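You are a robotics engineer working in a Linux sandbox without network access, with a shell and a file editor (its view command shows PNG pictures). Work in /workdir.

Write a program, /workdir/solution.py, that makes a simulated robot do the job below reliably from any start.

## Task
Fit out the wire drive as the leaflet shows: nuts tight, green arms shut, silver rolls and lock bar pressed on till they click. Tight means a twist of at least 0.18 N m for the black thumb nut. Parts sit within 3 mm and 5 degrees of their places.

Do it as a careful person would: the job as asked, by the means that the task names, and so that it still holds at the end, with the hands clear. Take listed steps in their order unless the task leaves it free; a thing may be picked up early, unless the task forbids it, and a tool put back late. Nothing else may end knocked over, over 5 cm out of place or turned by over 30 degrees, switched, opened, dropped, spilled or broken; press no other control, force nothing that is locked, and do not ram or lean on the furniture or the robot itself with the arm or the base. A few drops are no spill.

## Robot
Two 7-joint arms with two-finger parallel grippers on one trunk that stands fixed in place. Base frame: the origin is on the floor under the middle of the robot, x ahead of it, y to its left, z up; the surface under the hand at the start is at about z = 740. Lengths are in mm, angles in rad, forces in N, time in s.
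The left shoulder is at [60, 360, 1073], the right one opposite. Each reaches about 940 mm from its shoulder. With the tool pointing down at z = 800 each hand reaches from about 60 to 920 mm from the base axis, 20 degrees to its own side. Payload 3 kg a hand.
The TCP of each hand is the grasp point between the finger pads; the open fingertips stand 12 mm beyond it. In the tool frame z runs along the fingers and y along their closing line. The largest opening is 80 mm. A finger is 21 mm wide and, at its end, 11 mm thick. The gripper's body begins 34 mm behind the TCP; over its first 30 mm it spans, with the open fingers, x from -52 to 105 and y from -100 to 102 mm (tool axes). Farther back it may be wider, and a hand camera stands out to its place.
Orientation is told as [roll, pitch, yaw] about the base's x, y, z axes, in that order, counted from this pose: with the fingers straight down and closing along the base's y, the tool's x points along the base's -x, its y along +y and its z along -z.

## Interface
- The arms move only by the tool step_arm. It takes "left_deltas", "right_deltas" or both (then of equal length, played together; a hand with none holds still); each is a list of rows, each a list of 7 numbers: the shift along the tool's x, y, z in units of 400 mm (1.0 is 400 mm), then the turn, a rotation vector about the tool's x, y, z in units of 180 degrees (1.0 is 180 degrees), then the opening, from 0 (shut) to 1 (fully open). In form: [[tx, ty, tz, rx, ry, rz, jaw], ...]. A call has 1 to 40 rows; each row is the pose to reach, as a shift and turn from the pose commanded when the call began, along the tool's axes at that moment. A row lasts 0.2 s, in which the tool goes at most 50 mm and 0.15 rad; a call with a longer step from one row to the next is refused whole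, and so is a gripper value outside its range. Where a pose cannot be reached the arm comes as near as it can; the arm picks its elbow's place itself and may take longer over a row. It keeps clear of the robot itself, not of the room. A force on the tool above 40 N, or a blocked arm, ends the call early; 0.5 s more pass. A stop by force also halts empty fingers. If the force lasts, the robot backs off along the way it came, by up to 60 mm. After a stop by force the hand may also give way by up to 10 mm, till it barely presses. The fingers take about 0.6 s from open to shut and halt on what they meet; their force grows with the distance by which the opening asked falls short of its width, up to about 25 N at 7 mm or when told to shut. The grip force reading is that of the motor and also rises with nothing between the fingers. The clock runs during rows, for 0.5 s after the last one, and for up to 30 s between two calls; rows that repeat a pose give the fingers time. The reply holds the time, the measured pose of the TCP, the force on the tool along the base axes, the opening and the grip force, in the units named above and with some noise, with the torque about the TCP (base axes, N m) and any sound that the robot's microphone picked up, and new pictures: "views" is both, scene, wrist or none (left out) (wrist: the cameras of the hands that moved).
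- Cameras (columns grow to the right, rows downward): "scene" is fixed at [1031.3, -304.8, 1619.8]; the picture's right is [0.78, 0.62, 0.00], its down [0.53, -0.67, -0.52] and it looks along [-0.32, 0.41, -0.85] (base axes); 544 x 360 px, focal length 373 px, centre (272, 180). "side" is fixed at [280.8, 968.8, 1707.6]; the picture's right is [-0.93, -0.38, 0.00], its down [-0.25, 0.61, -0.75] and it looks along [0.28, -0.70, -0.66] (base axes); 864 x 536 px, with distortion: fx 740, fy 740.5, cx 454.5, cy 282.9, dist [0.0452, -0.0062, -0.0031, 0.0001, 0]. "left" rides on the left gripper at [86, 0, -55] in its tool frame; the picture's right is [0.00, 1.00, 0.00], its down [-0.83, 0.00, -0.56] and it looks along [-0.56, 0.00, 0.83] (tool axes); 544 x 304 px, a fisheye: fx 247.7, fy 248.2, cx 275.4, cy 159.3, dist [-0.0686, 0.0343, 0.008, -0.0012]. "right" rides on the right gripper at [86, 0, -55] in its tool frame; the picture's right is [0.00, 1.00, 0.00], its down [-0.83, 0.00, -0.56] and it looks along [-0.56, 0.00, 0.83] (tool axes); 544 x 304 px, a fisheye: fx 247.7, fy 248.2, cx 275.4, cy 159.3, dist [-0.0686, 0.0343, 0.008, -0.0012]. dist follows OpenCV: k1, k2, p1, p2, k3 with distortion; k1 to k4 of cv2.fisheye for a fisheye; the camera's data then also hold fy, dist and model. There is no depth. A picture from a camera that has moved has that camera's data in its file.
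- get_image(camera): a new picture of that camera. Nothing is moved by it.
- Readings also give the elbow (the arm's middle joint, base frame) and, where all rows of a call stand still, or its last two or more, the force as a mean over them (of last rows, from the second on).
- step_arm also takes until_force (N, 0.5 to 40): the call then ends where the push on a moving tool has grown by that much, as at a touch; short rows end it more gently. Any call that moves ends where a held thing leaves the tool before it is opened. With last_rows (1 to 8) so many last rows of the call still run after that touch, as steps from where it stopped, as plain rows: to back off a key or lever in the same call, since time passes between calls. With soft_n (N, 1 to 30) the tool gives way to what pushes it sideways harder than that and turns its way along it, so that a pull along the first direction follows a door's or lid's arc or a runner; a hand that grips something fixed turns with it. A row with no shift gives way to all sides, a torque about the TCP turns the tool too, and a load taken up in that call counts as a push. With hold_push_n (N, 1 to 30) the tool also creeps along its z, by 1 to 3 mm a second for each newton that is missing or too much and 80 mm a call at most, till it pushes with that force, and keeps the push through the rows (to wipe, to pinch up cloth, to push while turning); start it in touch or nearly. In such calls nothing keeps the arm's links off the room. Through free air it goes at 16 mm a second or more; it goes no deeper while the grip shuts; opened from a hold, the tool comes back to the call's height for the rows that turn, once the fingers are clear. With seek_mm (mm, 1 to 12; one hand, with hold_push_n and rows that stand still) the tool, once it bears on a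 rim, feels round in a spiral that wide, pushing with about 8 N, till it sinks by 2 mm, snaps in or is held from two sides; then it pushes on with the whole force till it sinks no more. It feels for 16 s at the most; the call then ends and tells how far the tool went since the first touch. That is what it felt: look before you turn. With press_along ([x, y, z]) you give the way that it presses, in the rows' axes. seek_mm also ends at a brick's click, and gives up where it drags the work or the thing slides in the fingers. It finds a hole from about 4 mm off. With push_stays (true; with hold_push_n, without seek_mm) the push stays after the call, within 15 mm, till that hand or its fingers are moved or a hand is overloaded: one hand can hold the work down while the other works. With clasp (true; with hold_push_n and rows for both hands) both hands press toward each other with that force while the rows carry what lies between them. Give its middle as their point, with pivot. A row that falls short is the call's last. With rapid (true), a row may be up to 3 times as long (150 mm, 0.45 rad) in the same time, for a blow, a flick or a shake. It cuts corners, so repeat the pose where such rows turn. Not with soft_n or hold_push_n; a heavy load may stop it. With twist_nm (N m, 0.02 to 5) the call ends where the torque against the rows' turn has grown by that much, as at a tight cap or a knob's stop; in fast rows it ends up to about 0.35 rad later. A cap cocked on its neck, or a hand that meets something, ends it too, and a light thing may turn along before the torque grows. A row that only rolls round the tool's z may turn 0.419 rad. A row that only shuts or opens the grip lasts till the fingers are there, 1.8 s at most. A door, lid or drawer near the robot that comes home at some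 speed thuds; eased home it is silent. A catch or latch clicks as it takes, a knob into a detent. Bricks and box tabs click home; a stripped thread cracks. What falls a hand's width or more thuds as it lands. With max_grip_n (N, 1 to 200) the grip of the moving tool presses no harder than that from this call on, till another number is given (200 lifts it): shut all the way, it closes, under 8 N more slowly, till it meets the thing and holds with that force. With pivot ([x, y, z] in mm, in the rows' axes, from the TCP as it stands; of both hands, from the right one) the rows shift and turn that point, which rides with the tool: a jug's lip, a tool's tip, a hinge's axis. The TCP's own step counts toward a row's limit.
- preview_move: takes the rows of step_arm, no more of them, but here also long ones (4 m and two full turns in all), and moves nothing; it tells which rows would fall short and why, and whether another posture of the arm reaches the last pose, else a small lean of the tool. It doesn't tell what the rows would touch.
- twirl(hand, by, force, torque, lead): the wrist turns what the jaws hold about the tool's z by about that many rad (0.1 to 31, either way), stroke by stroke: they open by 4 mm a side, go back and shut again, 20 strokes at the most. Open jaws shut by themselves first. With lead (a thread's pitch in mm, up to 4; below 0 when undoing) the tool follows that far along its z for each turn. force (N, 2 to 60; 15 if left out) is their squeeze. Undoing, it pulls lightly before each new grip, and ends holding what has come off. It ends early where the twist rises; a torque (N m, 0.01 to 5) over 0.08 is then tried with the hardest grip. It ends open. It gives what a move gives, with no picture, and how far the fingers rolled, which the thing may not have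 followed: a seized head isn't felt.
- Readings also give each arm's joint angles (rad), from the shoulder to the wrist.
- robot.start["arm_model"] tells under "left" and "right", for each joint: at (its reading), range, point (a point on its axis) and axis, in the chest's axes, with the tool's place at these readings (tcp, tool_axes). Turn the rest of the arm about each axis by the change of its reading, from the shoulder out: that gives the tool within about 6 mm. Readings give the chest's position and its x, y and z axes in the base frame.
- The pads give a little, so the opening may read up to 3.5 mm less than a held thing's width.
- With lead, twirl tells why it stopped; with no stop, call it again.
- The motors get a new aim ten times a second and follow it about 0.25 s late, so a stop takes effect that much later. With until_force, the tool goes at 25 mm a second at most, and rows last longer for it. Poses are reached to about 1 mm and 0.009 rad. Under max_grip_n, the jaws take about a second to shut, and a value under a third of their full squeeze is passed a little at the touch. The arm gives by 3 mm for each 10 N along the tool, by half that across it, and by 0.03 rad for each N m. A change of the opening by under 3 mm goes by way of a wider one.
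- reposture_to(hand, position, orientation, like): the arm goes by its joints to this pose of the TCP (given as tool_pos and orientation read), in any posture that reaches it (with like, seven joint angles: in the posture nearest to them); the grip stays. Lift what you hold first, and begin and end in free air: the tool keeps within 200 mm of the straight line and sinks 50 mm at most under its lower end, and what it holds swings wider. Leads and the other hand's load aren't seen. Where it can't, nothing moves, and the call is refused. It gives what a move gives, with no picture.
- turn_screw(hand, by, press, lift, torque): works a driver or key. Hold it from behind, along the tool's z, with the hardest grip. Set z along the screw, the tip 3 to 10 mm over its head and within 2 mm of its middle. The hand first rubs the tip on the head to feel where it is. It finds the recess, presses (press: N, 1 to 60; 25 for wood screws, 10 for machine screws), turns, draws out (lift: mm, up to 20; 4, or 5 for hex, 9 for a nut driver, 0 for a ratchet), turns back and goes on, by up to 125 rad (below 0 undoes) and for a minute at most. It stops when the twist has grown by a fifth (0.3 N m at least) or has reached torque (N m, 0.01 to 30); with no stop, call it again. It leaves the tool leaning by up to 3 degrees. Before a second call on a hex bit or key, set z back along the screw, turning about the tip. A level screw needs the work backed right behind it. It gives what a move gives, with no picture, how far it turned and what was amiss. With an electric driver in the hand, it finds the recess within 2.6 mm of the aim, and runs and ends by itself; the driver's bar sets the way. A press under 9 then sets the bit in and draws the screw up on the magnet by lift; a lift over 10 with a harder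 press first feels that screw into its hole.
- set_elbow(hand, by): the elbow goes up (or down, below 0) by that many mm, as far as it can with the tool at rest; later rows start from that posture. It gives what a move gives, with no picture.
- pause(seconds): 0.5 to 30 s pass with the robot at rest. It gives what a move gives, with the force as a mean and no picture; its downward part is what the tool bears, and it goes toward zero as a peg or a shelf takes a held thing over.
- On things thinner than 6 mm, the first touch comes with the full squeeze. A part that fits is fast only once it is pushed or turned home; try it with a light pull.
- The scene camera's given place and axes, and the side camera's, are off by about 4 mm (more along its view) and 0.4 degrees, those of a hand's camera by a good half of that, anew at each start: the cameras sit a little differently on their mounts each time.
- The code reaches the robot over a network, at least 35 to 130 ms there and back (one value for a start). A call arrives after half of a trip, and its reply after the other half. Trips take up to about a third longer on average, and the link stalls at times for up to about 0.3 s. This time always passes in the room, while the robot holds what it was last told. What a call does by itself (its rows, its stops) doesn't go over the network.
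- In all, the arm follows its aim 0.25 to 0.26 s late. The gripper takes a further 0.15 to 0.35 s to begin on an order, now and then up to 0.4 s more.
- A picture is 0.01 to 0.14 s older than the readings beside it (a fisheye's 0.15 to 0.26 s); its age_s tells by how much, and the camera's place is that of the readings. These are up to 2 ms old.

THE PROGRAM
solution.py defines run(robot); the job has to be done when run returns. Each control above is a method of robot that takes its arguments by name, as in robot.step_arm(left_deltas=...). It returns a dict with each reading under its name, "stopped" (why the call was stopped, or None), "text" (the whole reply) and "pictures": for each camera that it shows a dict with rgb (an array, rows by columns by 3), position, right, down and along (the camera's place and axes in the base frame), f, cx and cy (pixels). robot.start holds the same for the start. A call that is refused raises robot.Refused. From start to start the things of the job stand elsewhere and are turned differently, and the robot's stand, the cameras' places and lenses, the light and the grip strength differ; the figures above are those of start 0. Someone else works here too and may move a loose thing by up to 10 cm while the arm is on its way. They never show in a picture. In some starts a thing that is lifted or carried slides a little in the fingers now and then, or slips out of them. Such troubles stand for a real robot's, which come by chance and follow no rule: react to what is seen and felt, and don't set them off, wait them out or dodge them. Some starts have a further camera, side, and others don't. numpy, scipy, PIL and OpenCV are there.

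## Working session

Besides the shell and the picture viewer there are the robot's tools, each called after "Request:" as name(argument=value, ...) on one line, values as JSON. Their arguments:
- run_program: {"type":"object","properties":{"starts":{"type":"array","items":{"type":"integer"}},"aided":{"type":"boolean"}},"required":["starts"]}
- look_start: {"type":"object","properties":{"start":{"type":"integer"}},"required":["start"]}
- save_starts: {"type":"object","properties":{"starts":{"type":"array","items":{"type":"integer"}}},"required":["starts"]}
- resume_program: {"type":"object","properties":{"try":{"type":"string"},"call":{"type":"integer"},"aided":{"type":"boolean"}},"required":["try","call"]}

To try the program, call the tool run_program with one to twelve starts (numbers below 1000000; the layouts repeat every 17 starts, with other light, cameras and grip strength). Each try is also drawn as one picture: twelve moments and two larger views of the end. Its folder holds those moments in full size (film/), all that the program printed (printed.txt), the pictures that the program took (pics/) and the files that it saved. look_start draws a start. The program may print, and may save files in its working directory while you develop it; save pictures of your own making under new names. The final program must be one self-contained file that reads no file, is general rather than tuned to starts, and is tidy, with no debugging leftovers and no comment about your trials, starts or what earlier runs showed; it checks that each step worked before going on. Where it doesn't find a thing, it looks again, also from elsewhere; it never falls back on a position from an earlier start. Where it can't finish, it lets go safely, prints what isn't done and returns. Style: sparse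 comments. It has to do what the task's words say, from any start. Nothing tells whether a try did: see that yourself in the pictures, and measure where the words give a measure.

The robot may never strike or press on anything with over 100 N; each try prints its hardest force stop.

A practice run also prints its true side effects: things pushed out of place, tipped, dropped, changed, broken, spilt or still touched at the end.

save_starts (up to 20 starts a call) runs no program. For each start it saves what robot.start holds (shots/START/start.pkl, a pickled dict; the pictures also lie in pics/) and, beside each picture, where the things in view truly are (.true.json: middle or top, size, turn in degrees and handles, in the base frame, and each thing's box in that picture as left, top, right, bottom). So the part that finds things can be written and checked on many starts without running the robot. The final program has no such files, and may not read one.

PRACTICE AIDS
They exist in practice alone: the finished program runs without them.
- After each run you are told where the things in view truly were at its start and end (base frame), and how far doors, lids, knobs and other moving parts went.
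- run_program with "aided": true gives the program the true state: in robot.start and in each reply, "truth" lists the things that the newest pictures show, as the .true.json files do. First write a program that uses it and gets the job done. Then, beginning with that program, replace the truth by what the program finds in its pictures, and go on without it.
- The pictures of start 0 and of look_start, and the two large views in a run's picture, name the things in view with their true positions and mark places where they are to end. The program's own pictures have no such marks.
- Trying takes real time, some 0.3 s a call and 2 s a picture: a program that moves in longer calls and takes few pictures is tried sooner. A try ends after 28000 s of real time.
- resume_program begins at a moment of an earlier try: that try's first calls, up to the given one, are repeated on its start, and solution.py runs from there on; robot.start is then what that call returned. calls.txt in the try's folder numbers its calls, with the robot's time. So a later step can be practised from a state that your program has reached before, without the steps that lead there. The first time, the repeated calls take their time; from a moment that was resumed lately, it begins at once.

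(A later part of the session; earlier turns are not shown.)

View /workdir/v/a.png

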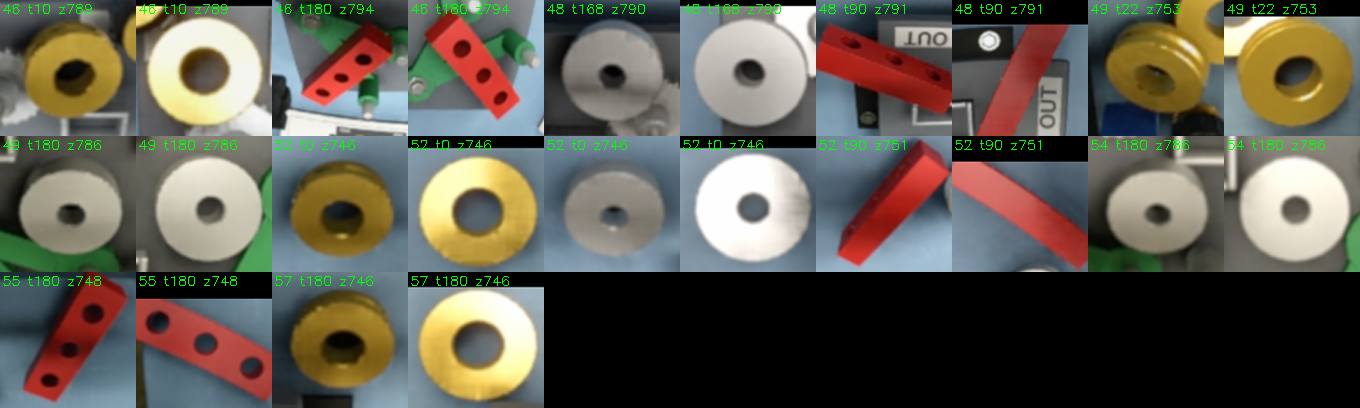

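View /workdir/v/b.png

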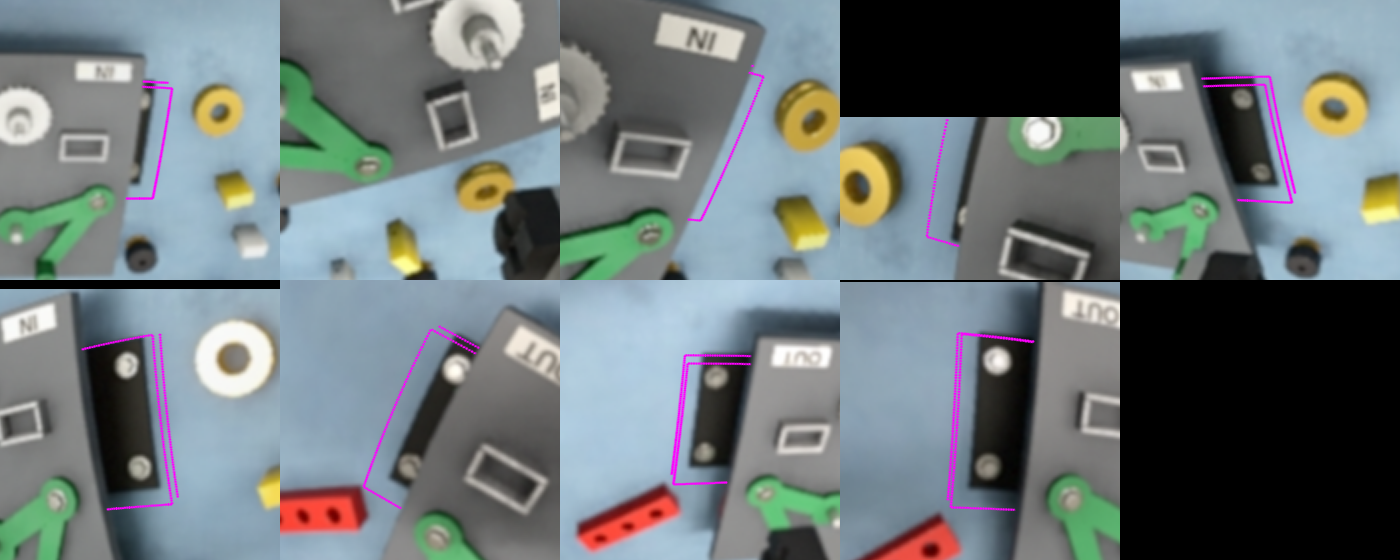

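```bash
cd /workdir && ls && wc -l src/*.py && cat src/a_shapes.py src/b_vision.py
```

```text
G2.pkl
O.pkl
__pycache__
base_exp.py
cam.py
collect.py
dev.py
drops.py
exp.py
geo.py
geo4.py
lg.sh
lib2.py
mk.sh
mke.sh
old
pics
rp.py
runs
shots
solution.py
src
start0
t1.py
t10.py
t11.py
t12.py
t13.py
t14.py
t2.py
t3.py
t4.py
t5.py
t6.py
t7.py
t8.py
t9.py
v
vt.py
  260 src/a_shapes.py
  208 src/b_vision.py
  242 src/c_scene.py
  176 src/d_hand.py
  374 src/e_job.py
 1260 total
"""Fits out the wire drive: gold rolls, thumb nuts, guides, arms, silver rolls, lock bar.

Lengths are in mm and angles in rad. Poses are 4x4 matrices in the base frame; a tool
pose is also written as a stance, (x, y, z, yaw, pitch, roll).
"""
import itertools
from dataclasses import dataclass
from functools import cached_property

import cv2
import numpy as np
from scipy import ndimage
from scipy.optimize import least_squares
from scipy.spatial.transform import Rotation

PI = np.pi
TOOL_DOWN = np.diag([-1.0, 1.0, -1.0, 1.0])


class GiveUp(Exception):
    pass


# ---------------------------------------------------------------- geometry

def frame(x=0.0, y=0.0, z=0.0, yaw=0.0, pitch=0.0, roll=0.0):
    cy, sy, cp, sp = np.cos(yaw), np.sin(yaw), np.cos(pitch), np.sin(pitch)
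    cr, sr = np.cos(roll), np.sin(roll)
    return np.array([[cy * cp, cy * sp * sr - sy * cr, cy * sp * cr + sy * sr, x],
                     [sy * cp, sy * sp * sr + cy * cr, sy * sp * cr - cy * sr, y],
                     [-sp, cp * sr, cp * cr, z],
                     [0, 0, 0, 1.0]])


def nudge(shift, rotation):
    pose = frame(*shift)
    pose[:3, :3] = Rotation.from_rotvec(rotation).as_matrix()
    return pose


def stance_at(x, y, z, yaw=0.0, pitch=0.0, roll=0.0):
    return np.array([x, y, z, yaw, pitch, roll], float)


def raised(stance, height):
    return stance + stance_at(0, 0, height)


def tool_frame(stance):
    return frame(*stance) @ TOOL_DOWN


def inverse(pose):
    return np.linalg.inv(pose)


def apply(pose, points):
    return np.asarray(points, float) @ pose[:3, :3].T + pose[:3, 3]


def rotation_vector(pose):
    return Rotation.from_matrix(pose[:3, :3]).as_rotvec()


def heading(vector):
    return np.arctan2(vector[1], vector[0])


def wrap(angle, period=2 * PI):
    return (angle + period / 2) % period - period / 2


def length(vectors):
    return np.linalg.norm(vectors, axis=-1)


def lattice(*axes):
    return np.array(list(itertools.product(*axes)), float)


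class Prism:
    """An upright convex solid; edges names those that show: top, bottom, sides."""

    def __init__(self, outline, low, high, edges, solid):
        self.outline, self.low, self.high = outline, low, high
        self.edges, self.solid = edges, solid
        count = len(outline)
        self.corners = np.c_[np.tile(outline, (2, 1)), np.repeat([low, high], count)]
        self.sides = np.roll(outline, -1, 0) - outline
        walls = np.c_[self.sides[:, 1], -self.sides[:, 0], np.zeros(count)]
        walls /= length(walls)[:, None]
        self.normals = np.vstack([walls, [0, 0, 1], [0, 0, -1]])
        self.offsets = np.r_[(walls[:, :2] * outline).sum(1), high, -low]

    def hides(self, points, eye):
        outside = points @ self.normals.T - self.offsets + 0.25
        rate = (eye - points) @ self.normals.T
        crossing = -outside / np.where(rate == 0, 1e-9, rate)
        return np.where(rate < 0, crossing, 0).max(1) < np.where(rate >= 0, crossing, 1).min(1)

    def edge_points(self, eye, spacing):
        """Rows of (point, direction) along the edges that can be seen from the eye."""
        facing = self.normals @ eye > self.offsets
        walls, lines = facing[:-2], []
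        for i, (corner, side) in enumerate(zip(self.outline, self.sides)):
            if 't' in self.edges and (walls[i] or facing[-2]):
                lines.append((*corner, self.high, *side, 0))
            if 'b' in self.edges and (walls[i] or facing[-1]):
                lines.append((*corner, self.low, *side, 0))
            if 's' in self.edges and walls[i] != walls[i - 1]:
                lines.append((*corner, self.low, 0, 0, self.high - self.low))
        rows = []
        for line in np.array(lines):
            size = length(line[3:])
            count = max(1, int(size / spacing))
            rows += [(*(line[:3] + line[3:] * (k + 0.5) / count), *line[3:] / size)
                     for k in range(count)]
        return np.array(rows).reshape(-1, 6)


def disc(x, y, radius, low, high, edges='', solid=True):
    count = 36 if radius > 10 else 18
    angles = np.arange(count) * 2 * PI / count
    outline = np.c_[x + radius * np.cos(angles), y + radius * np.sin(angles)]
    return Prism(outline, low, high, edges, solid)


def block(x, y, long, wide, low, high, edges='', solid=True, yaw=0.0):
    corners = np.array([[1, -1, 0], [1, 1, 0], [-1, 1, 0], [-1, -1, 0]]) * [long / 2, wide / 2, 0]
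    return Prism(apply(frame(x, y, 0, yaw), corners)[:, :2], low, high, edges, solid)


def link(end, wide, low, high, edges):
    return block(end[0] / 2, end[1] / 2, length(end), wide, low, high, edges, yaw=heading(end))


# ---------------------------------------------------------------- the kit

@dataclass(eq=False)
class Kind:
    name: str
    colour: str
    size: tuple
    shapes: list
    grip_height: float
    round: bool = False

    @cached_property
    def corners(self):
        return np.vstack([shape.corners for shape in self.shapes if shape.solid])

    @cached_property
    def filling(self):
        """Points all through the part."""
        points = lattice(*(np.linspace(-size / 2, size / 2, int(size / 4) + 2) for size in self.size))
        return points[length(points[:, :2]) < self.size[0] / 2 + 1] if self.round else points


def roll(name, colour, bore):
    shapes = [disc(0, 0, 19.7, -6, 6, 'tb'), disc(0, 0, bore, 5.9, 6, 't', solid=False)]
    return Kind(name, colour, (40, 40, 12), shapes, 8.5, round=True)


def guide(colour, shade):
    return Kind(colour + ' guide', shade, (24, 12, 34), [block(0, 0, 24, 12, -17, 17, 'tbs')], 12)


GOLD = roll('gold roll', 'gold', 8.8)
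SILVER = roll('silver roll', 'pale', 5.4)
NUT = Kind('thumb nut', 'dark', (28, 28, 24),
           [disc(0, 0, 13.8, -1.3, 12, 'tbs'), disc(0, 0, 11.3, -12, -9.5, 'b'),
            disc(0, 0, 8, -9.5, -1.3)], 8.5, round=True)
BLUE, YELLOW, WHITE = guide('blue', 'blue'), guide('yellow', 'yellow'), guide('white', 'pale')
BAR = Kind('lock bar', 'red', (78, 22, 16),
           [block(0, 0, 78, 22, -8, 8, 'tbs')], 7)
KINDS = (GOLD, NUT, BLUE, YELLOW, WHITE, SILVER, BAR)

# The drive's frame lies on top of its plate, midway between the arms' pivots; x points
# from the gears to the handles and y to the side marked IN.
PLATE_HEIGHT = 40
PIVOT_Y = 92
ARM_OPEN = PI / 4
ROLL_PIN = np.array([-24.6, -55.9])
HANDLE = np.array([18.6, -67.8])


def drive_shapes():
    shapes = [block(-12.9, 0, 184.2, 228.8, -10, 0, 't'),
              block(-12.9, 0, 170, 215, -PLATE_HEIGHT, -10),
              block(-25, 0, 96, 290, -PLATE_HEIGHT, -30),
              disc(18.8, 0, 7.9, 0, 23.9, 'tsb'), disc(18.8, 0, 4.2, 23.9, 37.5, 'ts')]
    for y in (-88.3, 88.3):
        shapes.append(block(-95, y, 12.5, 34.5, 0, 0.1, 't', solid=False))
    for y in (-36, 36):
        shapes += [disc(-65.5, y, 19.6, 0, 6.3, 't'), disc(-65.5, y, 7.6, 6.3, 17.8, 'tsb'),
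                   disc(-65.5, y, 2.9, 17.8, 32, 'ts')]
    for y in (-78, 0, 78):
        shapes += [block(-45.1, y, 18.7, 30.7, 0, 9.2, 't'),
                   block(-45.1, y, 14, 25.9, 9.1, 9.2, 't', solid=False)]
    return shapes


def arm_shapes(side):
    pin, handle = ROLL_PIN * [1, side], HANDLE * [1, side]
    return [disc(0, 0, 12, 0, 5.9, 't'), disc(*pin, 15, 0, 5.9, 't'),
            link(pin, 16, 0, 5.9, 't'), link(handle, 13.8, 0, 5.9, 't'),
            disc(*handle, 7.8, 0, 23.6, 'ts'), disc(*handle, 4.3, 23.6, 35.6, 'ts'),
            disc(*pin, 3.9, 5.9, 19, 'ts'), disc(0, 0, 6, 5.9, 10)]


def arm_frame(side, angle):
    return frame(0, side * PIVOT_Y, 0, side * angle)


DRIVE = drive_shapes()
ARMS = {1: arm_shapes(1), -1: arm_shapes(-1)}


@dataclass(eq=False)
class Seat:
    label: str
    kind: Kind
    place: tuple
    lead_in: float
    push: float
    clicks: bool = False
    hand_yaw: float = PI / 2


# In the leaflet's order; lead_in is the height above its place at which a part meets it.
GOLD_SEATS = [Seat('left gold roll', GOLD, (-65.5, 36, 12.2), 26, 6),
              Seat('right gold roll', GOLD, (-65.5, -36, 12.2), 26, 6)]
NUT_SEATS = [Seat('left thumb nut', NUT, (-65.5, 36, 30.2), 14, 4),
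             Seat('right thumb nut', NUT, (-65.5, -36, 30.2), 14, 4)]
GUIDE_SEATS = [Seat('blue guide', BLUE, (-45.1, 78, 17), 9.2, 6),
               Seat('white guide', WHITE, (-45.1, -78, 17), 9.2, 6),
               Seat('yellow guide', YELLOW, (-45.1, 0, 17), 9.2, 6)]
SILVER_SEATS = [Seat('left silver roll', SILVER, (-24.6, 36.1, 12), 13, 12, True, 0),
                Seat('right silver roll', SILVER, (-24.6, -36.1, 12), 13, 12, True, 0)]
BAR_SEAT = Seat('lock bar', BAR, (18.7, 0, 32), 13.5, 12, clicks=True)
SEATS = GOLD_SEATS + NUT_SEATS + GUIDE_SEATS + SILVER_SEATS + [BAR_SEAT]


@dataclass(eq=False)
class Part:
    kind: Kind
    pose: np.ndarray
    score: float = 1.0

    @property
    def centre(self):
        return self.pose[:3, 3]

    @property
    def body(self):
        return self.kind.shapes, self.pose

    def overlaps(self, other):
        gaps = apply(self.pose, self.kind.filling[::2])[:, :2] - other.centre[:2]
        return length(gaps).min() < 0.4 * other.kind.size[1]


# ---------------------------------------------------------------- pictures

# The bench's light blue as log(R/G), log(B/G); each camera's cast is measured against it.
BENCH_TINT = np.array([-0.21, 0.13])


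class Camera:
    """A hand's fisheye camera; mount is its pose in the tool frame."""

    def __init__(self, picture, tool):
        self.focal = np.array([picture['f'], picture.get('fy', picture['f'])])
        self.centre = np.array([picture['cx'], picture['cy']])
        self.distortion = np.asarray(picture['dist'], float)
        pose = frame(*picture['position'])
        pose[:3, :3] = Rotation.from_matrix(
            np.array([picture['right'], picture['down'], picture['along']]).T).as_matrix()
        self.mount = inverse(tool) @ pose
        self.bench_tint = None
        self.shape = picture['rgb'].shape[:2]
        pixels = np.indices(self.shape)[::-1].transpose(1, 2, 0)
        self.rays = self.rays_through(pixels)
        self.in_lens = length(pixels - self.centre) < 255

    def bend(self, angle):
        return angle * np.polyval([*self.distortion[::-1], 1], angle ** 2)

    def rays_through(self, pixels):
        flat = (pixels - self.centre) / self.focal
        radius = length(flat) + 1e-9
        table = np.linspace(0, 1.5, 600)
        angle = np.interp(radius, self.bend(table), table)
        return np.concatenate([flat * (np.sin(angle) / radius)[..., None],
                               np.cos(angle)[..., None]], -1)

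    def project(self, points):
        radius = length(points[..., :2]) + 1e-9
        angle = np.minimum(np.arctan2(radius, points[..., 2]), 1.6)
        return points[..., :2] * (self.bend(angle) / radius)[..., None] * self.focal + self.centre


class View:
    def __init__(self, camera, rgb, tool, opening):
        self.camera, self.tool = camera, tool
        self.image = cv2.GaussianBlur(rgb.astype(np.float32), (0, 0), 0.7)
        own = np.zeros(camera.shape, np.uint8)
        for side in (1, -1):
            pad = lattice((-11, 11), (0, 13), (-9, 13))
            root = np.r_[lattice((-11, 11), (6, 13), (-8,)), lattice((-13, 13), (10, 27), (-22, -34))]
            for piece in (pad, root):
                self.paint(own, apply(tool, (piece + [0, opening / 2 - 0.5, 0]) * [1, side, 1]))
        self.clear = camera.in_lens & (grow(own, 2) == 0)
        self.clear[int(0.9 * camera.shape[0]):] = False

    @property
    def pose(self):
        return self.tool @ self.camera.mount

    @property
    def eye(self):
        return self.pose[:3, 3]

    def project(self, points):
        return self.camera.project(apply(inverse(self.pose), points))

    def on_level(self, pixels, z):
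        rays = self.camera.rays_through(np.asarray(pixels, float)) @ self.pose[:3, :3].T
        return self.eye + rays * ((z - self.eye[2]) / np.minimum(rays[..., 2:], -1e-3))

    def sample(self, image, points):
        """The image's values where the points are seen, 0 outside the picture."""
        pixels = self.project(points)
        return ndimage.map_coordinates(image, np.moveaxis(pixels, -1, 0)[::-1], order=0)

    def paint(self, canvas, points, origin=0):
        hull = cv2.convexHull(np.round((self.project(points) - origin) * 16).astype(np.int32))
        cv2.fillConvexPoly(canvas, hull, 1, shift=4)

    def cover(self, bodies):
        canvas = np.zeros(self.camera.shape, np.uint8)
        for shapes, pose in bodies:
            for shape in shapes:
                sides = [shape.corners]
                if length(shape.sides).max() > 50:
                    steps = np.tile(shape.sides, (2, 1)) @ np.eye(2, 3)
                    sides = [shape.corners + steps * k / 6 for k in range(6)]
                self.paint(canvas, apply(pose, np.vstack(sides)))
        return canvas

    def colours(self):
        """Masks by colour name; shadows keep the bench's tint, so they count as bench."""
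        logs = np.log(self.image + 3)
        tint = np.dstack([logs[..., 0] - logs[..., 1], logs[..., 2] - logs[..., 1]])
        light = self.image.mean(2)
        if self.camera.bench_tint is None:
            lit = tint[self.clear & (light > np.percentile(light, 50))]
            lit = lit[lit[:, 1] - lit[:, 0] > np.percentile(lit[:, 1] - lit[:, 0], 95) - 0.12]
            self.camera.bench_tint = np.median(lit, 0)
        white = self.camera.bench_tint - BENCH_TINT
        red, blue = np.moveaxis(tint - white, 2, 0)
        soft = cv2.GaussianBlur(tint, (0, 0), 0.8) - white
        blueness = soft @ BENCH_TINT / (BENCH_TINT @ BENCH_TINT)
        masks = {'bench': (blueness > 0.5) & (length(soft - BENCH_TINT) < 0.22) & (light > 8)}
        lit = light[masks['bench'] & self.clear]
        level = np.percentile(lit, 60) if lit.size > 500 else np.percentile(light, 80)
        bright = self.image.max(2) > 0.2 * level
        masks['red'] = bright & (red > 0.5) & (blue > -0.5 * red)
        masks['blue'] = bright & (blue - red > 0.8) & (blue > 0.15)
        masks['green'] = bright & (red < -0.28) & (blue < -0.2)
        masks['yellow'] = bright & (blue < -0.24) & (red > -0.13) & ~masks['red']
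        grey = (blueness <= 0.5) & ~(masks['red'] | masks['green'] | masks['yellow'])
        masks['dark'], masks['pale'] = grey & (light < 0.72 * level), grey & (light > 0.52 * level)
        glare = masks['pale'] & (self.image[..., :2].min(2) > min(215, 1.25 * level))
        creamy = (self.image[..., :2].min(2) > 225) & (np.maximum(blue, tint[..., 1]) < -0.08)
        masks['gold'] = ndimage.binary_propagation(masks['yellow'] | creamy, mask=glare)
        return {name: mask & self.clear for name, mask in masks.items()}


def grow(mask, radius):
    size = 2 * radius + 1
    return cv2.dilate(mask.astype(np.uint8) if mask.dtype == bool else mask,
                      cv2.getStructuringElement(cv2.MORPH_ELLIPSE, (size, size)))


def hidden(points, eye, bodies):
    result = np.zeros(len(points), bool)
    for shapes, pose in bodies:
        back = inverse(pose)
        local, local_eye = apply(back, points), apply(back, eye)
        for shape in shapes:
            if shape.solid:
                result |= shape.hides(local, local_eye)
    return result


def nearest_edges(image, pixels, normals, reach):
    """Offset and strength of the clearest edge along each normal."""
    steps = np.arange(-reach - 1, reach + 1.01, 0.5)
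    profile = 0
    for aside in (-1, 0, 1):
        start = pixels + aside * normals[:, ::-1] * [-1, 1]
        where = (start[:, None] + normals[:, None] * steps[:, None]).astype(np.float32)
        profile = profile + cv2.remap(image, where[..., 0], where[..., 1], cv2.INTER_CUBIC) / 3
    slope = length(profile[:, 2:] - profile[:, :-2])
    before, here, after = slope[:, :-2], slope[:, 1:-1], slope[:, 2:]
    steps = steps[2:-2]
    merit = np.sqrt(here) * ((here >= after) & (here > before)) * np.exp(-(steps / reach) ** 2)
    best = np.arange(len(pixels)), merit.argmax(1)
    curve = np.minimum(before[best] - 2 * here[best] + after[best], -1e-6)
    offset = steps[best[1]] + 0.5 * np.clip(0.5 * (before[best] - after[best]) / curve, -0.5, 0.5)
    return offset, here[best] * (merit[best] > 0)


def match_edges(view, bodies, others, reach):
    """Pairs model edge points with picture edges: body index, point, pixel, normal, weight."""
    index, local, world = [], [], []
    for k, (shapes, pose) in enumerate(bodies):
        spacing = max(1.5, length(view.eye - pose[:3, 3]) / 90)
        for shape in shapes:
            rows = shape.edge_points(apply(inverse(pose), view.eye), spacing)
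            ends = np.stack([apply(pose, rows[:, :3]), apply(pose, rows[:, :3] + rows[:, 3:])], 1)
            seen = view.sample(view.clear, ends[:, 0])
            seen[seen] = ~hidden(ends[seen, 0], view.eye, bodies + others)
            index += [k] * seen.sum()
            local.append(rows[seen, :3])
            world.append(ends[seen])
    if len(index) < 8:
        return None
    pixels = view.project(np.vstack(world))
    along = pixels[:, 1] - pixels[:, 0]
    normals = along[:, ::-1] * [1, -1] / (length(along)[:, None] + 1e-9)
    offset, strength = nearest_edges(view.image, pixels[:, 0], normals, reach)
    return (np.array(index), np.vstack(local), pixels[:, 0] + normals * offset[:, None], normals,
            np.clip((strength - 2) / 10, 0, 1))


def align(views, model, slack, reaches, others=()):
    """Fits the parameters of model(x) -> bodies to the edges in the views.

    The parameters start at 0 and slack tells how far each may be off. Returns them with
    the share of the model's edges that lie on an edge of the pictures.
    """
    x, share = np.zeros(len(slack)), 0.0
    for reach in reaches:
        bodies = model(x)
        matches = [(view, match_edges(view, bodies, list(others), reach)) for view in views]
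        matches = [(view, match) for view, match in matches if match]
        if not matches:
            return x, 0.0

        def misses(x):
            poses = np.array([pose for _, pose in model(x)])
            result = []
            for view, (index, points, pixels, normals, _) in matches:
                world = np.einsum('nij,nj->ni', poses[index, :3, :3], points) + poses[index, :3, 3]
                result.append(((view.project(world) - pixels) * normals).sum(1))
            return np.concatenate(result)

        def residuals(x):
            miss = misses(x) / scale
            return np.r_[weights * scale * np.sign(miss) * np.sqrt(np.log1p(miss ** 2)), x / slack]

        weights, scale = np.concatenate([match[4] for _, match in matches]), reach / 4
        x = least_squares(residuals, x, x_scale=slack, max_nfev=8).x
        share = np.mean((np.abs(misses(x)) < 1) * np.minimum(1, 3 * weights))
    model(x)
    return x, share
```

```bash
cd /workdir && cat src/c_scene.py src/d_hand.py
```

```text
# ---------------------------------------------------------------- the bench and what is on it

CELL = 2.5
MAP_ORIGIN = np.array([250.0, -750.0])
MAP_SHAPE = (400, 640)
MAP_POINTS = np.indices(MAP_SHAPE).transpose(1, 2, 0) * CELL + MAP_ORIGIN


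def map_level(z):
    return np.dstack([MAP_POINTS, np.full(MAP_SHAPE, float(z))])


def map_value(grid, points):
    cells = np.round((points[..., :2] - MAP_ORIGIN) / CELL).astype(int)
    return grid[np.clip(cells[..., 0], 0, MAP_SHAPE[0] - 1), np.clip(cells[..., 1], 0, MAP_SHAPE[1] - 1)]


def draw_outline(grid, points, origin, value=1, cell=CELL):
    cells = np.round((points[:, 1::-1] - origin[::-1]) / cell * 16).astype(np.int32)
    cv2.fillConvexPoly(grid, cv2.convexHull(cells), float(value), shift=4)


def resting_poses(kind):
    """The ways in which a part can lie, each with its lowest point at z = 0."""
    yaws = [0.0] if kind.round else np.arange(0, PI, PI / 12)
    return [frame(0, 0, kind.size[2] / 2, yaw) for yaw in yaws]


def match_outline(view, votes, known, kind, rests, pixels):
    """Slides a part, as seen from straight above, over a blob; returns the best match.

    Walls take on the bench's colour, so the top face counts most.
    """
    top = apply(rests[0], kind.corners)[:, 2].max()
    spots = view.on_level(pixels, top)[:, :2]
    middle = spots.mean(0)
    slant = (view.eye[:2] - middle) / (view.eye[2] - top)
    half = int(max(kind.size) * 0.55 + max(kind.size) * min(length(slant), 2.5) + 8)
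    low, high = spots.min(0) - half, spots.max(0) + half + 1
    points = np.dstack(np.meshgrid(*map(np.arange, low, high), top, indexing='ij'))
    votes, known = view.sample(votes * known, points), view.sample(known.astype(np.float32), points)
    best = Part(kind, rests[0], 0)
    for rest in rests:
        corners = apply(rest, kind.corners)
        depth = top - corners[:, 2:]
        flat = corners[:, :2] + (view.eye[:2] - middle - corners[:, :2]) * depth / (view.eye[2] - top + depth)
        face, whole = np.zeros((2, 2 * half + 1, 2 * half + 1), np.uint8)
        draw_outline(face, flat[depth[:, 0] < 5], np.full(2, -half), cell=1)
        draw_outline(whole, flat, np.full(2, -half), cell=1)
        inside, ring = face + 0.15 * (whole - face), grow(whole, 4) - grow(whole, 1)
        hits, seen, spill, seen_ring = (
            cv2.matchTemplate(image, np.float32(stencil / stencil.sum()), cv2.TM_CCORR)
            for stencil in (inside, ring) for image in (votes, known))
        score = hits / np.maximum(seen, 0.5) - 1.5 * spill / (seen_ring + 0.1) - 0.2 * (1 - seen)
        cell = np.unravel_index(score.argmax(), score.shape)
        if score[cell] > best.score:
            best = Part(kind, frame(*(low + half + cell)) @ rest, float(score[cell]))
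    return best


def refine_on_bench(view, part, others):
    def model(x):
        pose = frame(yaw=x[2]) @ part.pose
        pose[:3, 3] = part.centre + [x[0], x[1], 0]
        return [(part.kind.shapes, pose)]

    x, share = align([view], model, np.array([3, 3, 0.3]), (4, 2.5, 2), others)
    return Part(part.kind, model(x)[0][1], (part.score + share) / 2)


def best_apart(parts):
    """Of parts that claim the same place, keeps the best match."""
    kept = []
    for part in sorted(parts, key=lambda part: -part.score):
        if not any(part.overlaps(other) for other in kept):
            kept.append(part)
    return kept


class Scene:
    def __init__(self, bench):
        self.bench = bench
        self.drive = None
        self.arm_angles = {1: ARM_OPEN, -1: ARM_OPEN}
        self.leaflet = []
        self.loose = []
        self.fitted = {}
        self.free = np.zeros(MAP_SHAPE, bool)
        self.paper_edge = np.zeros((0, 2))

    def seat_pose(self, seat):
        return self.drive @ frame(*seat.place, PI / 2)

    def drive_bodies(self, drive=None, angles=None):
        drive = self.drive if drive is None else drive
        angles = angles or self.arm_angles
        return [(DRIVE, drive)] + [(ARMS[side], drive @ arm_frame(side, angles[side])) for side in ARMS]

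    def fixed_bodies(self):
        return self.drive_bodies() + [part.body for part in self.fitted.values()] + self.leaflet

    def missing(self, kind):
        return (sum(seat.kind is kind and seat not in self.fitted for seat in SEATS)
                - sum(part.kind is kind for part in self.loose))

    def heights(self, without=None):
        """Height maps with the obstacles widened by 2.5, 5 and 10 mm."""
        grid = np.full(MAP_SHAPE, self.bench, np.float32)
        bodies = self.fixed_bodies() + [part.body for part in self.loose if part is not without]
        solids = [apply(pose, shape.corners) for shapes, pose in bodies for shape in shapes]
        for corners in sorted(solids, key=lambda corners: corners[:, 2].max()):
            draw_outline(grid, corners, MAP_ORIGIN, corners[:, 2].max())
        return [grow(grid, cells) for cells in (1, 2, 4)]

    def spot_drive(self, view):
        """Finds the two open green arms in a view from above."""
        z = self.bench + PLATE_HEIGHT
        green = view.sample(view.colours()['green'], map_level(z + 5)).astype(np.float32)
        best = 0.5
        for yaw in np.arange(-PI, PI, PI / 45):
            stencil = np.zeros((101, 101), np.float32)
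            for shapes, pose in self.drive_bodies(frame(yaw=yaw))[1:]:
                for shape in shapes:
                    draw_outline(stencil, apply(pose, shape.corners), np.full(2, -50 * CELL), 1)
            _, score, _, (col, row) = cv2.minMaxLoc(
                cv2.matchTemplate(green + np.float32(0.01), stencil, cv2.TM_CCORR_NORMED))
            if score > best:
                best, self.drive = score, frame(*MAP_POINTS[row + 50, col + 50], z, yaw)
        return self.drive is not None

    def fit_drive(self, views, reaches, place=False, mount=False):
        """Fits the arms' angles and, if asked, the drive's place and the camera's mount."""
        camera = views[0].camera
        drive, angles, old_mount = self.drive, self.arm_angles, camera.mount
        slack = np.r_[0.2, 0.2, np.array([20, 20, 10, 0.1])[:4 * place],
                      np.array([3, 3, 3, 0.006, 0.006, 0.006])[:6 * mount]]

        def model(x):
            self.arm_angles = {1: angles[1] + x[0], -1: angles[-1] + x[1]}
            if place:
                self.drive = drive @ frame(*x[2:6])
                self.bench = self.drive[2, 3] - PLATE_HEIGHT
            if mount:
                camera.mount = old_mount @ nudge(x[-6:-3], x[-3:])
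            return self.drive_bodies()

        return align(views, model, slack, reaches, [part.body for part in self.fitted.values()])[1]

    def note_leaflet(self, view, masks, off_drive):
        """Fits the leaflet's foot to the line along which paper meets the bench."""
        labels, count = ndimage.label(masks['pale'] & off_drive)
        depth = np.maximum(-(view.camera.rays @ view.pose[2, :3]), 0.2)
        areas = ndimage.sum(((view.eye[2] - self.bench) / view.camera.focal[0]) ** 2 / depth ** 3,
                            labels, np.arange(count + 1))
        paper = (areas > 6000)[labels] & (labels > 0)
        rows, cols = np.nonzero(paper & (grow(masks['bench'], 1) > 0))
        points = view.on_level(np.c_[cols, rows], self.bench)[:, :2]
        near = length(points - self.drive[:2, 3]) < 500
        self.paper_edge = np.unique(np.vstack([self.paper_edge, np.round(points[near] / 3) * 3]), axis=0)
        best, foot = 25, None
        for yaw in np.arange(-0.8, 0.8, 0.01):
            back = self.paper_edge @ [np.cos(yaw), np.sin(yaw)]
            counts = np.convolve(np.bincount(np.clip(back / 2, 0, None).astype(int), minlength=3), [1, 1, 1], 'same')
            if counts.max() > best:
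                best, foot = counts.max(), frame(yaw=yaw) @ frame(2 * counts.argmax() + 1, 0, self.bench)
        if foot is None:
            return
        local = apply(inverse(foot), np.c_[self.paper_edge, np.full(len(self.paper_edge), self.bench)])
        middle = np.median(local[np.abs(local[:, 0]) < 4, 1])
        spans = np.arange(0, 420, CELL)
        ends = []
        for side in (-1, 1):
            probe = apply(foot, np.c_[spans * 0 + 14, middle + side * spans, spans * 0])
            bare = np.r_[map_value(self.free, probe), True].argmax()
            ends.append(middle + side * bare * CELL)
        if ends[1] - ends[0] < 100:
            return
        steps = [block(96 + 0.05 * z, np.mean(ends), 193 - 0.7 * z, ends[1] - ends[0], z, z + 12)
                 for z in range(0, 265, 12)]
        self.leaflet = [(steps, foot)]

    def note(self, view):
        """Updates the free bench, the leaflet and the loose parts from one view."""
        masks = view.colours()
        drive = self.drive_bodies() + [part.body for part in self.fitted.values()]
        off_drive = grow(view.cover(drive), 3) == 0
        plain = cv2.erode((masks['bench'] & off_drive).astype(np.uint8), np.ones((3, 3)))
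        in_range = length(map_level(self.bench) - view.eye) < 3 * (view.eye[2] - self.bench)
        self.free |= (view.sample(plain, map_level(self.bench)) > 0) & in_range
        if view.eye[2] > self.bench + 180:
            self.note_leaflet(view, masks, off_drive)
        known = view.clear & off_drive & (grow(view.cover(self.leaflet), 2) == 0)
        found = self.find_parts(view, masks, known)
        kept = []
        for old in self.loose:
            top = apply(old.pose, old.kind.filling)
            top = top[top[:, 2] > top[:, 2].max() - 1]
            if not (self.shows(view, old, known) and view.sample(masks['bench'], top).mean() > 0.6):
                kept.append(old)
        self.loose = best_apart(found + kept)
        return found

    def in_range(self, view, point, stretch=1.0):
        return length(point - view.eye) < stretch * min(430, 2.2 * (view.eye[2] - self.bench))

    def find_parts(self, view, masks, known):
        matches = []
        for kind in KINDS:
            mask = cv2.morphologyEx(np.uint8(masks[kind.colour] & known), cv2.MORPH_OPEN, np.ones((3, 3)))
            votes = ndimage.binary_fill_holes(mask)
            labels, count = ndimage.label(votes)
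            for blob in (labels == k + 1 for k in range(count)):
                matches += self.match_blob(view, np.float32(votes), known, kind, blob, masks['bench'])
        refined = [refine_on_bench(view, part, self.drive_bodies()) for part in matches
                   if not any(other.score > part.score + 0.1 and other.overlaps(part) for other in matches)]
        return [part for part in best_apart(refined) if part.score > 0.68 and self.shows(view, part, known)]

    def match_blob(self, view, votes, known, kind, blob, bench):
        """Matches for a blob of one colour, which may be made of up to three parts."""
        for _ in range(3):
            pixels = np.argwhere(blob)[:, ::-1]
            if len(pixels) < 25:
                return
            spot = view.on_level(pixels.mean(0), self.bench)
            area = len(pixels) * (length(spot - view.eye) / view.camera.focal[0]) ** 2
            if not (0.3 * kind.size[0] * kind.size[1] < area < 5000 and self.in_range(view, spot, 1.15)
                    and bench[(grow(blob, 4) > 0) & ~blob].mean() > 0.2):
                return
            rests = [frame(z=self.bench) @ rest for rest in resting_poses(kind)]
            part = match_outline(view, votes, known, kind, rests, pixels)
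            if part.score < 0.55:
                return
            yield part
            blob = blob & (grow(view.cover([part.body]), 2) == 0)

    def shows(self, view, part, known):
        """Whether enough of the part is in the picture to tell what and where it is."""
        points = apply(part.pose, part.kind.corners * 1.15)
        return (view.sample(view.camera.in_lens, points).all() and self.in_range(view, part.centre)
                and view.sample(known, apply(part.pose, part.kind.filling)).mean() > 0.85)


# ---------------------------------------------------------------- the arms

def finger_points(opening):
    tips = lattice((-10.5, -5, 0, 5, 10.5), (0, 4, 8, 12), (12,))
    edges = lattice((-10.5, 0, 10.5), (0, 6, 12), (6, 0, -8))
    flare = np.vstack([lattice((-10.5, -5, 0, 5, 10.5), (12 + out,), (-8 - out,)) for out in (4, 8, 13)])
    one = np.vstack([tips, edges, flare]) + [0, opening / 2, 0]
    return np.vstack([one, one * [1, -1, 1]])


def body_points():
    palm = lattice(range(-18, 19, 6), range(-84, 85, 6), (-22.5,))
    body = lattice((-28, -14, 0, 14, 28), range(-99, 100, 6), (-33,))
    mounts = lattice((*range(-50, -29, 7), *range(35, 106, 7)), range(-30, 31, 6), (-33,))
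    mounts[:, 2] -= 0.7 * np.maximum(mounts[:, 0] - 75, 0)
    wrist = lattice((-55, 55), (-95, -50, 0, 50, 95), (-110, -160, -210))
    return np.vstack([palm, body, mounts, wrist])


BODY_POINTS = body_points()


def clearance(heights, stance, opening, load=None, wide=False):
    """How far the gripper, and points that it carries, are above all that lies under them."""
    tool = tool_frame(stance)
    groups = [(finger_points(opening), 0), (BODY_POINTS, 1)] + ([] if load is None else [(load, 0)])
    gaps = []
    for points, margin in groups:
        world = apply(tool, points)
        gaps.append((world[:, 2] - map_value(heights[margin + wide], world)).min())
    return min(gaps)


class Hand:
    UPPER_ARM, FOREARM, WRIST_LENGTH, WRIST_OFFSET = 326.6, 392.8, 207, 88

    def __init__(self, robot, name):
        self.robot, self.name = robot, name
        self.side = 1 if name == 'left' else -1
        model = robot.start['arm_model'][name]
        self.shoulder = np.add(robot.start['chest position'], model['point'][0])
        self.joint_ranges = model['range']
        self.read(robot.start)
        self.aim = self.tool
        self.jaw = min(80.0, self.opening)
        self.camera = Camera(robot.start['pictures'][name], self.tool)
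        self.load = None

    def read(self, reply):
        self.reply = reply
        roll, pitch, yaw = reply[self.name + '_orientation']
        self.tool = frame(*reply[self.name + '_tool_pos'], yaw, pitch, roll) @ TOOL_DOWN
        self.opening = max(0.0, reply[self.name + '_opening'])
        self.force = np.array(reply[self.name + '_wrist_force'])
        self.last_joint = reply[self.name + '_joint angles'][6]

    @property
    def stance(self):
        """The commanded pose, with the yaw counted on from the wrist's angle."""
        position = self.aim[:3, 3]
        yaw, pitch, roll = Rotation.from_matrix((self.aim @ TOOL_DOWN)[:3, :3]).as_euler('ZYX')
        rough = heading(position - self.shoulder) + self.side * self.last_joint
        return stance_at(*position, rough + wrap(yaw - rough), pitch, roll)

    def reaches(self, stance, spare=2):
        """Checks the arm's length and the two wrist joints, with the elbow up."""
        across, _, along = tool_frame(stance)[:3, :3].T
        flange = stance[:3] - self.WRIST_LENGTH * along - self.shoulder
        outward = flange - along * (flange @ along)
        wrist = flange - self.WRIST_OFFSET * outward / length(outward)
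        span = length(wrist)
        if not 220 < span < self.UPPER_ARM + self.FOREARM - spare:
            return False
        at_wrist = np.arccos((self.FOREARM ** 2 + span ** 2 - self.UPPER_ARM ** 2) / (2 * self.FOREARM * span))
        forearm = np.arcsin(wrist[2] / span) - at_wrist - 0.21
        bend = forearm - np.arctan2(along[2], along[:2] @ wrist[:2] / length(wrist[:2]))
        rough = stance[3] - heading(wrist)
        twist = rough + wrap(np.arctan2(np.cross(outward, across) @ along, -outward @ across) - rough)
        low, high = self.joint_ranges[6]
        return bend > self.joint_ranges[5][0] + 0.1 and low + 0.2 < self.side * twist < high - 0.25

    def play(self, stances, **options):
        """Runs one row for each stance; tells whether all of them ran."""
        for first in range(0, len(stances), 24):
            goals = [tool_frame(stance) for stance in stances[first:first + 24]]
            steps = [inverse(self.aim) @ goal for goal in goals]
            rows = [np.r_[step[:3, 3] / 400, rotation_vector(step) / PI, self.jaw / 80].tolist()
                    for step in steps]
            extra = {key: value for key, value in options.items()
                     if key != 'views' or first + 24 >= len(stances)}
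            self.read(self.robot.step_arm(**{self.name + '_deltas': rows}, **extra))
            error = inverse(goals[-1]) @ self.tool
            arrived = (not self.reply['stopped'] and length(error[:3, 3]) < 3
                       and length(rotation_vector(error)) < 0.03)
            if arrived and 'hold_push_n' not in options:
                self.aim = goals[-1] @ nudge(0.2 * error[:3, 3], 0.2 * rotation_vector(error))
            else:
                self.aim = self.tool
            if not arrived:
                return False
        return True

    def move(self, *waypoints, step=40, **options):
        """Goes through the stances in straight lines, easing into each."""
        stances, here = [], self.stance
        for goal in map(np.asarray, waypoints):
            change = goal - here
            count = int(np.ceil(max(length(change[:3]) / step, length(change[3:]) / 0.12, 1e-6)))
            shares = np.arange(1, count + 1) / count
            if step > 10 and length(change[:3]) > 12:
                shares = np.r_[shares[:-1], 1 - 0.4 / count, 1 - 0.1 / count, 1]
            stances += [here + change * share for share in shares]
            here = goal
        if 'views' in options:
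            stances.append(here)
        return self.play(stances, **options)

    def stay(self, rows, **options):
        return self.play([self.stance] * rows, **options)

    def set_jaw(self, opening, **options):
        self.jaw = float(np.clip(opening, 0, 80))
        self.stay(3, **options)

    def rise(self, height, **options):
        return self.move(raised(self.stance, height), **options)

    def press(self, force, rows=4, **options):
        """Pushes along the fingers, then takes the load off; tells whether anything snapped."""
        self.stay(rows, hold_push_n=force, **options)
        snapped = self.heard('snap')
        self.rise(np.clip(0.3 * self.force[2], 0.1, 5))
        self.aim = self.tool
        return snapped

    def view(self):
        """The picture of the last call, or else a new one."""
        if self.name not in self.reply.get('pictures', {}):
            self.stay(1, views='wrist')
        return View(self.camera, self.reply['pictures'][self.name]['rgb'], self.tool, self.opening)

    def heard(self, sound):
        return any(sound in line for line in self.reply['text'].splitlines() if line.startswith('heard'))

    def clearance(self, heights, stance):
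        load = self.load and apply(self.load.pose, self.load.kind.filling)
        return clearance(heights, stance, max(self.jaw, self.opening), load, wide=True)

    def drawn_in(self, stance, reach=740):
        out = stance[:2] - self.shoulder[:2]
        return np.r_[self.shoulder[:2] + out * min(1, reach / length(out)), stance[2:]]

    def route(self, start, goal):
        """Corners of a way that stays in reach: leaning tools are drawn in before they turn."""
        if all(self.reaches(stance, 0) for stance in np.linspace(start, goal, 12)[1:-1]):
            return [start, goal]
        first, last = self.drawn_in(start), self.drawn_in(goal)
        return [start, first, stance_at(*first[:4]), stance_at(*last[:4]), last, goal]

    def travel(self, goal, heights, **options):
        """Goes up, across above everything on the way, and down to the goal."""
        start, goal = self.stance, np.asarray(goal, float)
        corners = self.route(start, goal)
        level = -np.inf
        for here, there in zip(corners, corners[1:]):
            count = 2 + int(length(there[:2] - here[:2]) / 6 + length(there[3:] - here[3:]) / 0.06)
            for stance in np.linspace(here, there, count):
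                level = max(level, stance[2] + 9 - self.clearance(heights, stance))
        if length(goal[:2] - start[:2]) < 3 and length(goal[3:] - start[3:]) < 0.05:
            return self.move(goal, **options)
        lifted = [np.r_[corner[:2], max(corner[2], level), corner[3:]] for corner in corners]
        way = [start, *lifted, goal]
        return self.move(*[there for here, there in zip(way, way[1:]) if length(there - here) > 0.01],
                         **options)
```

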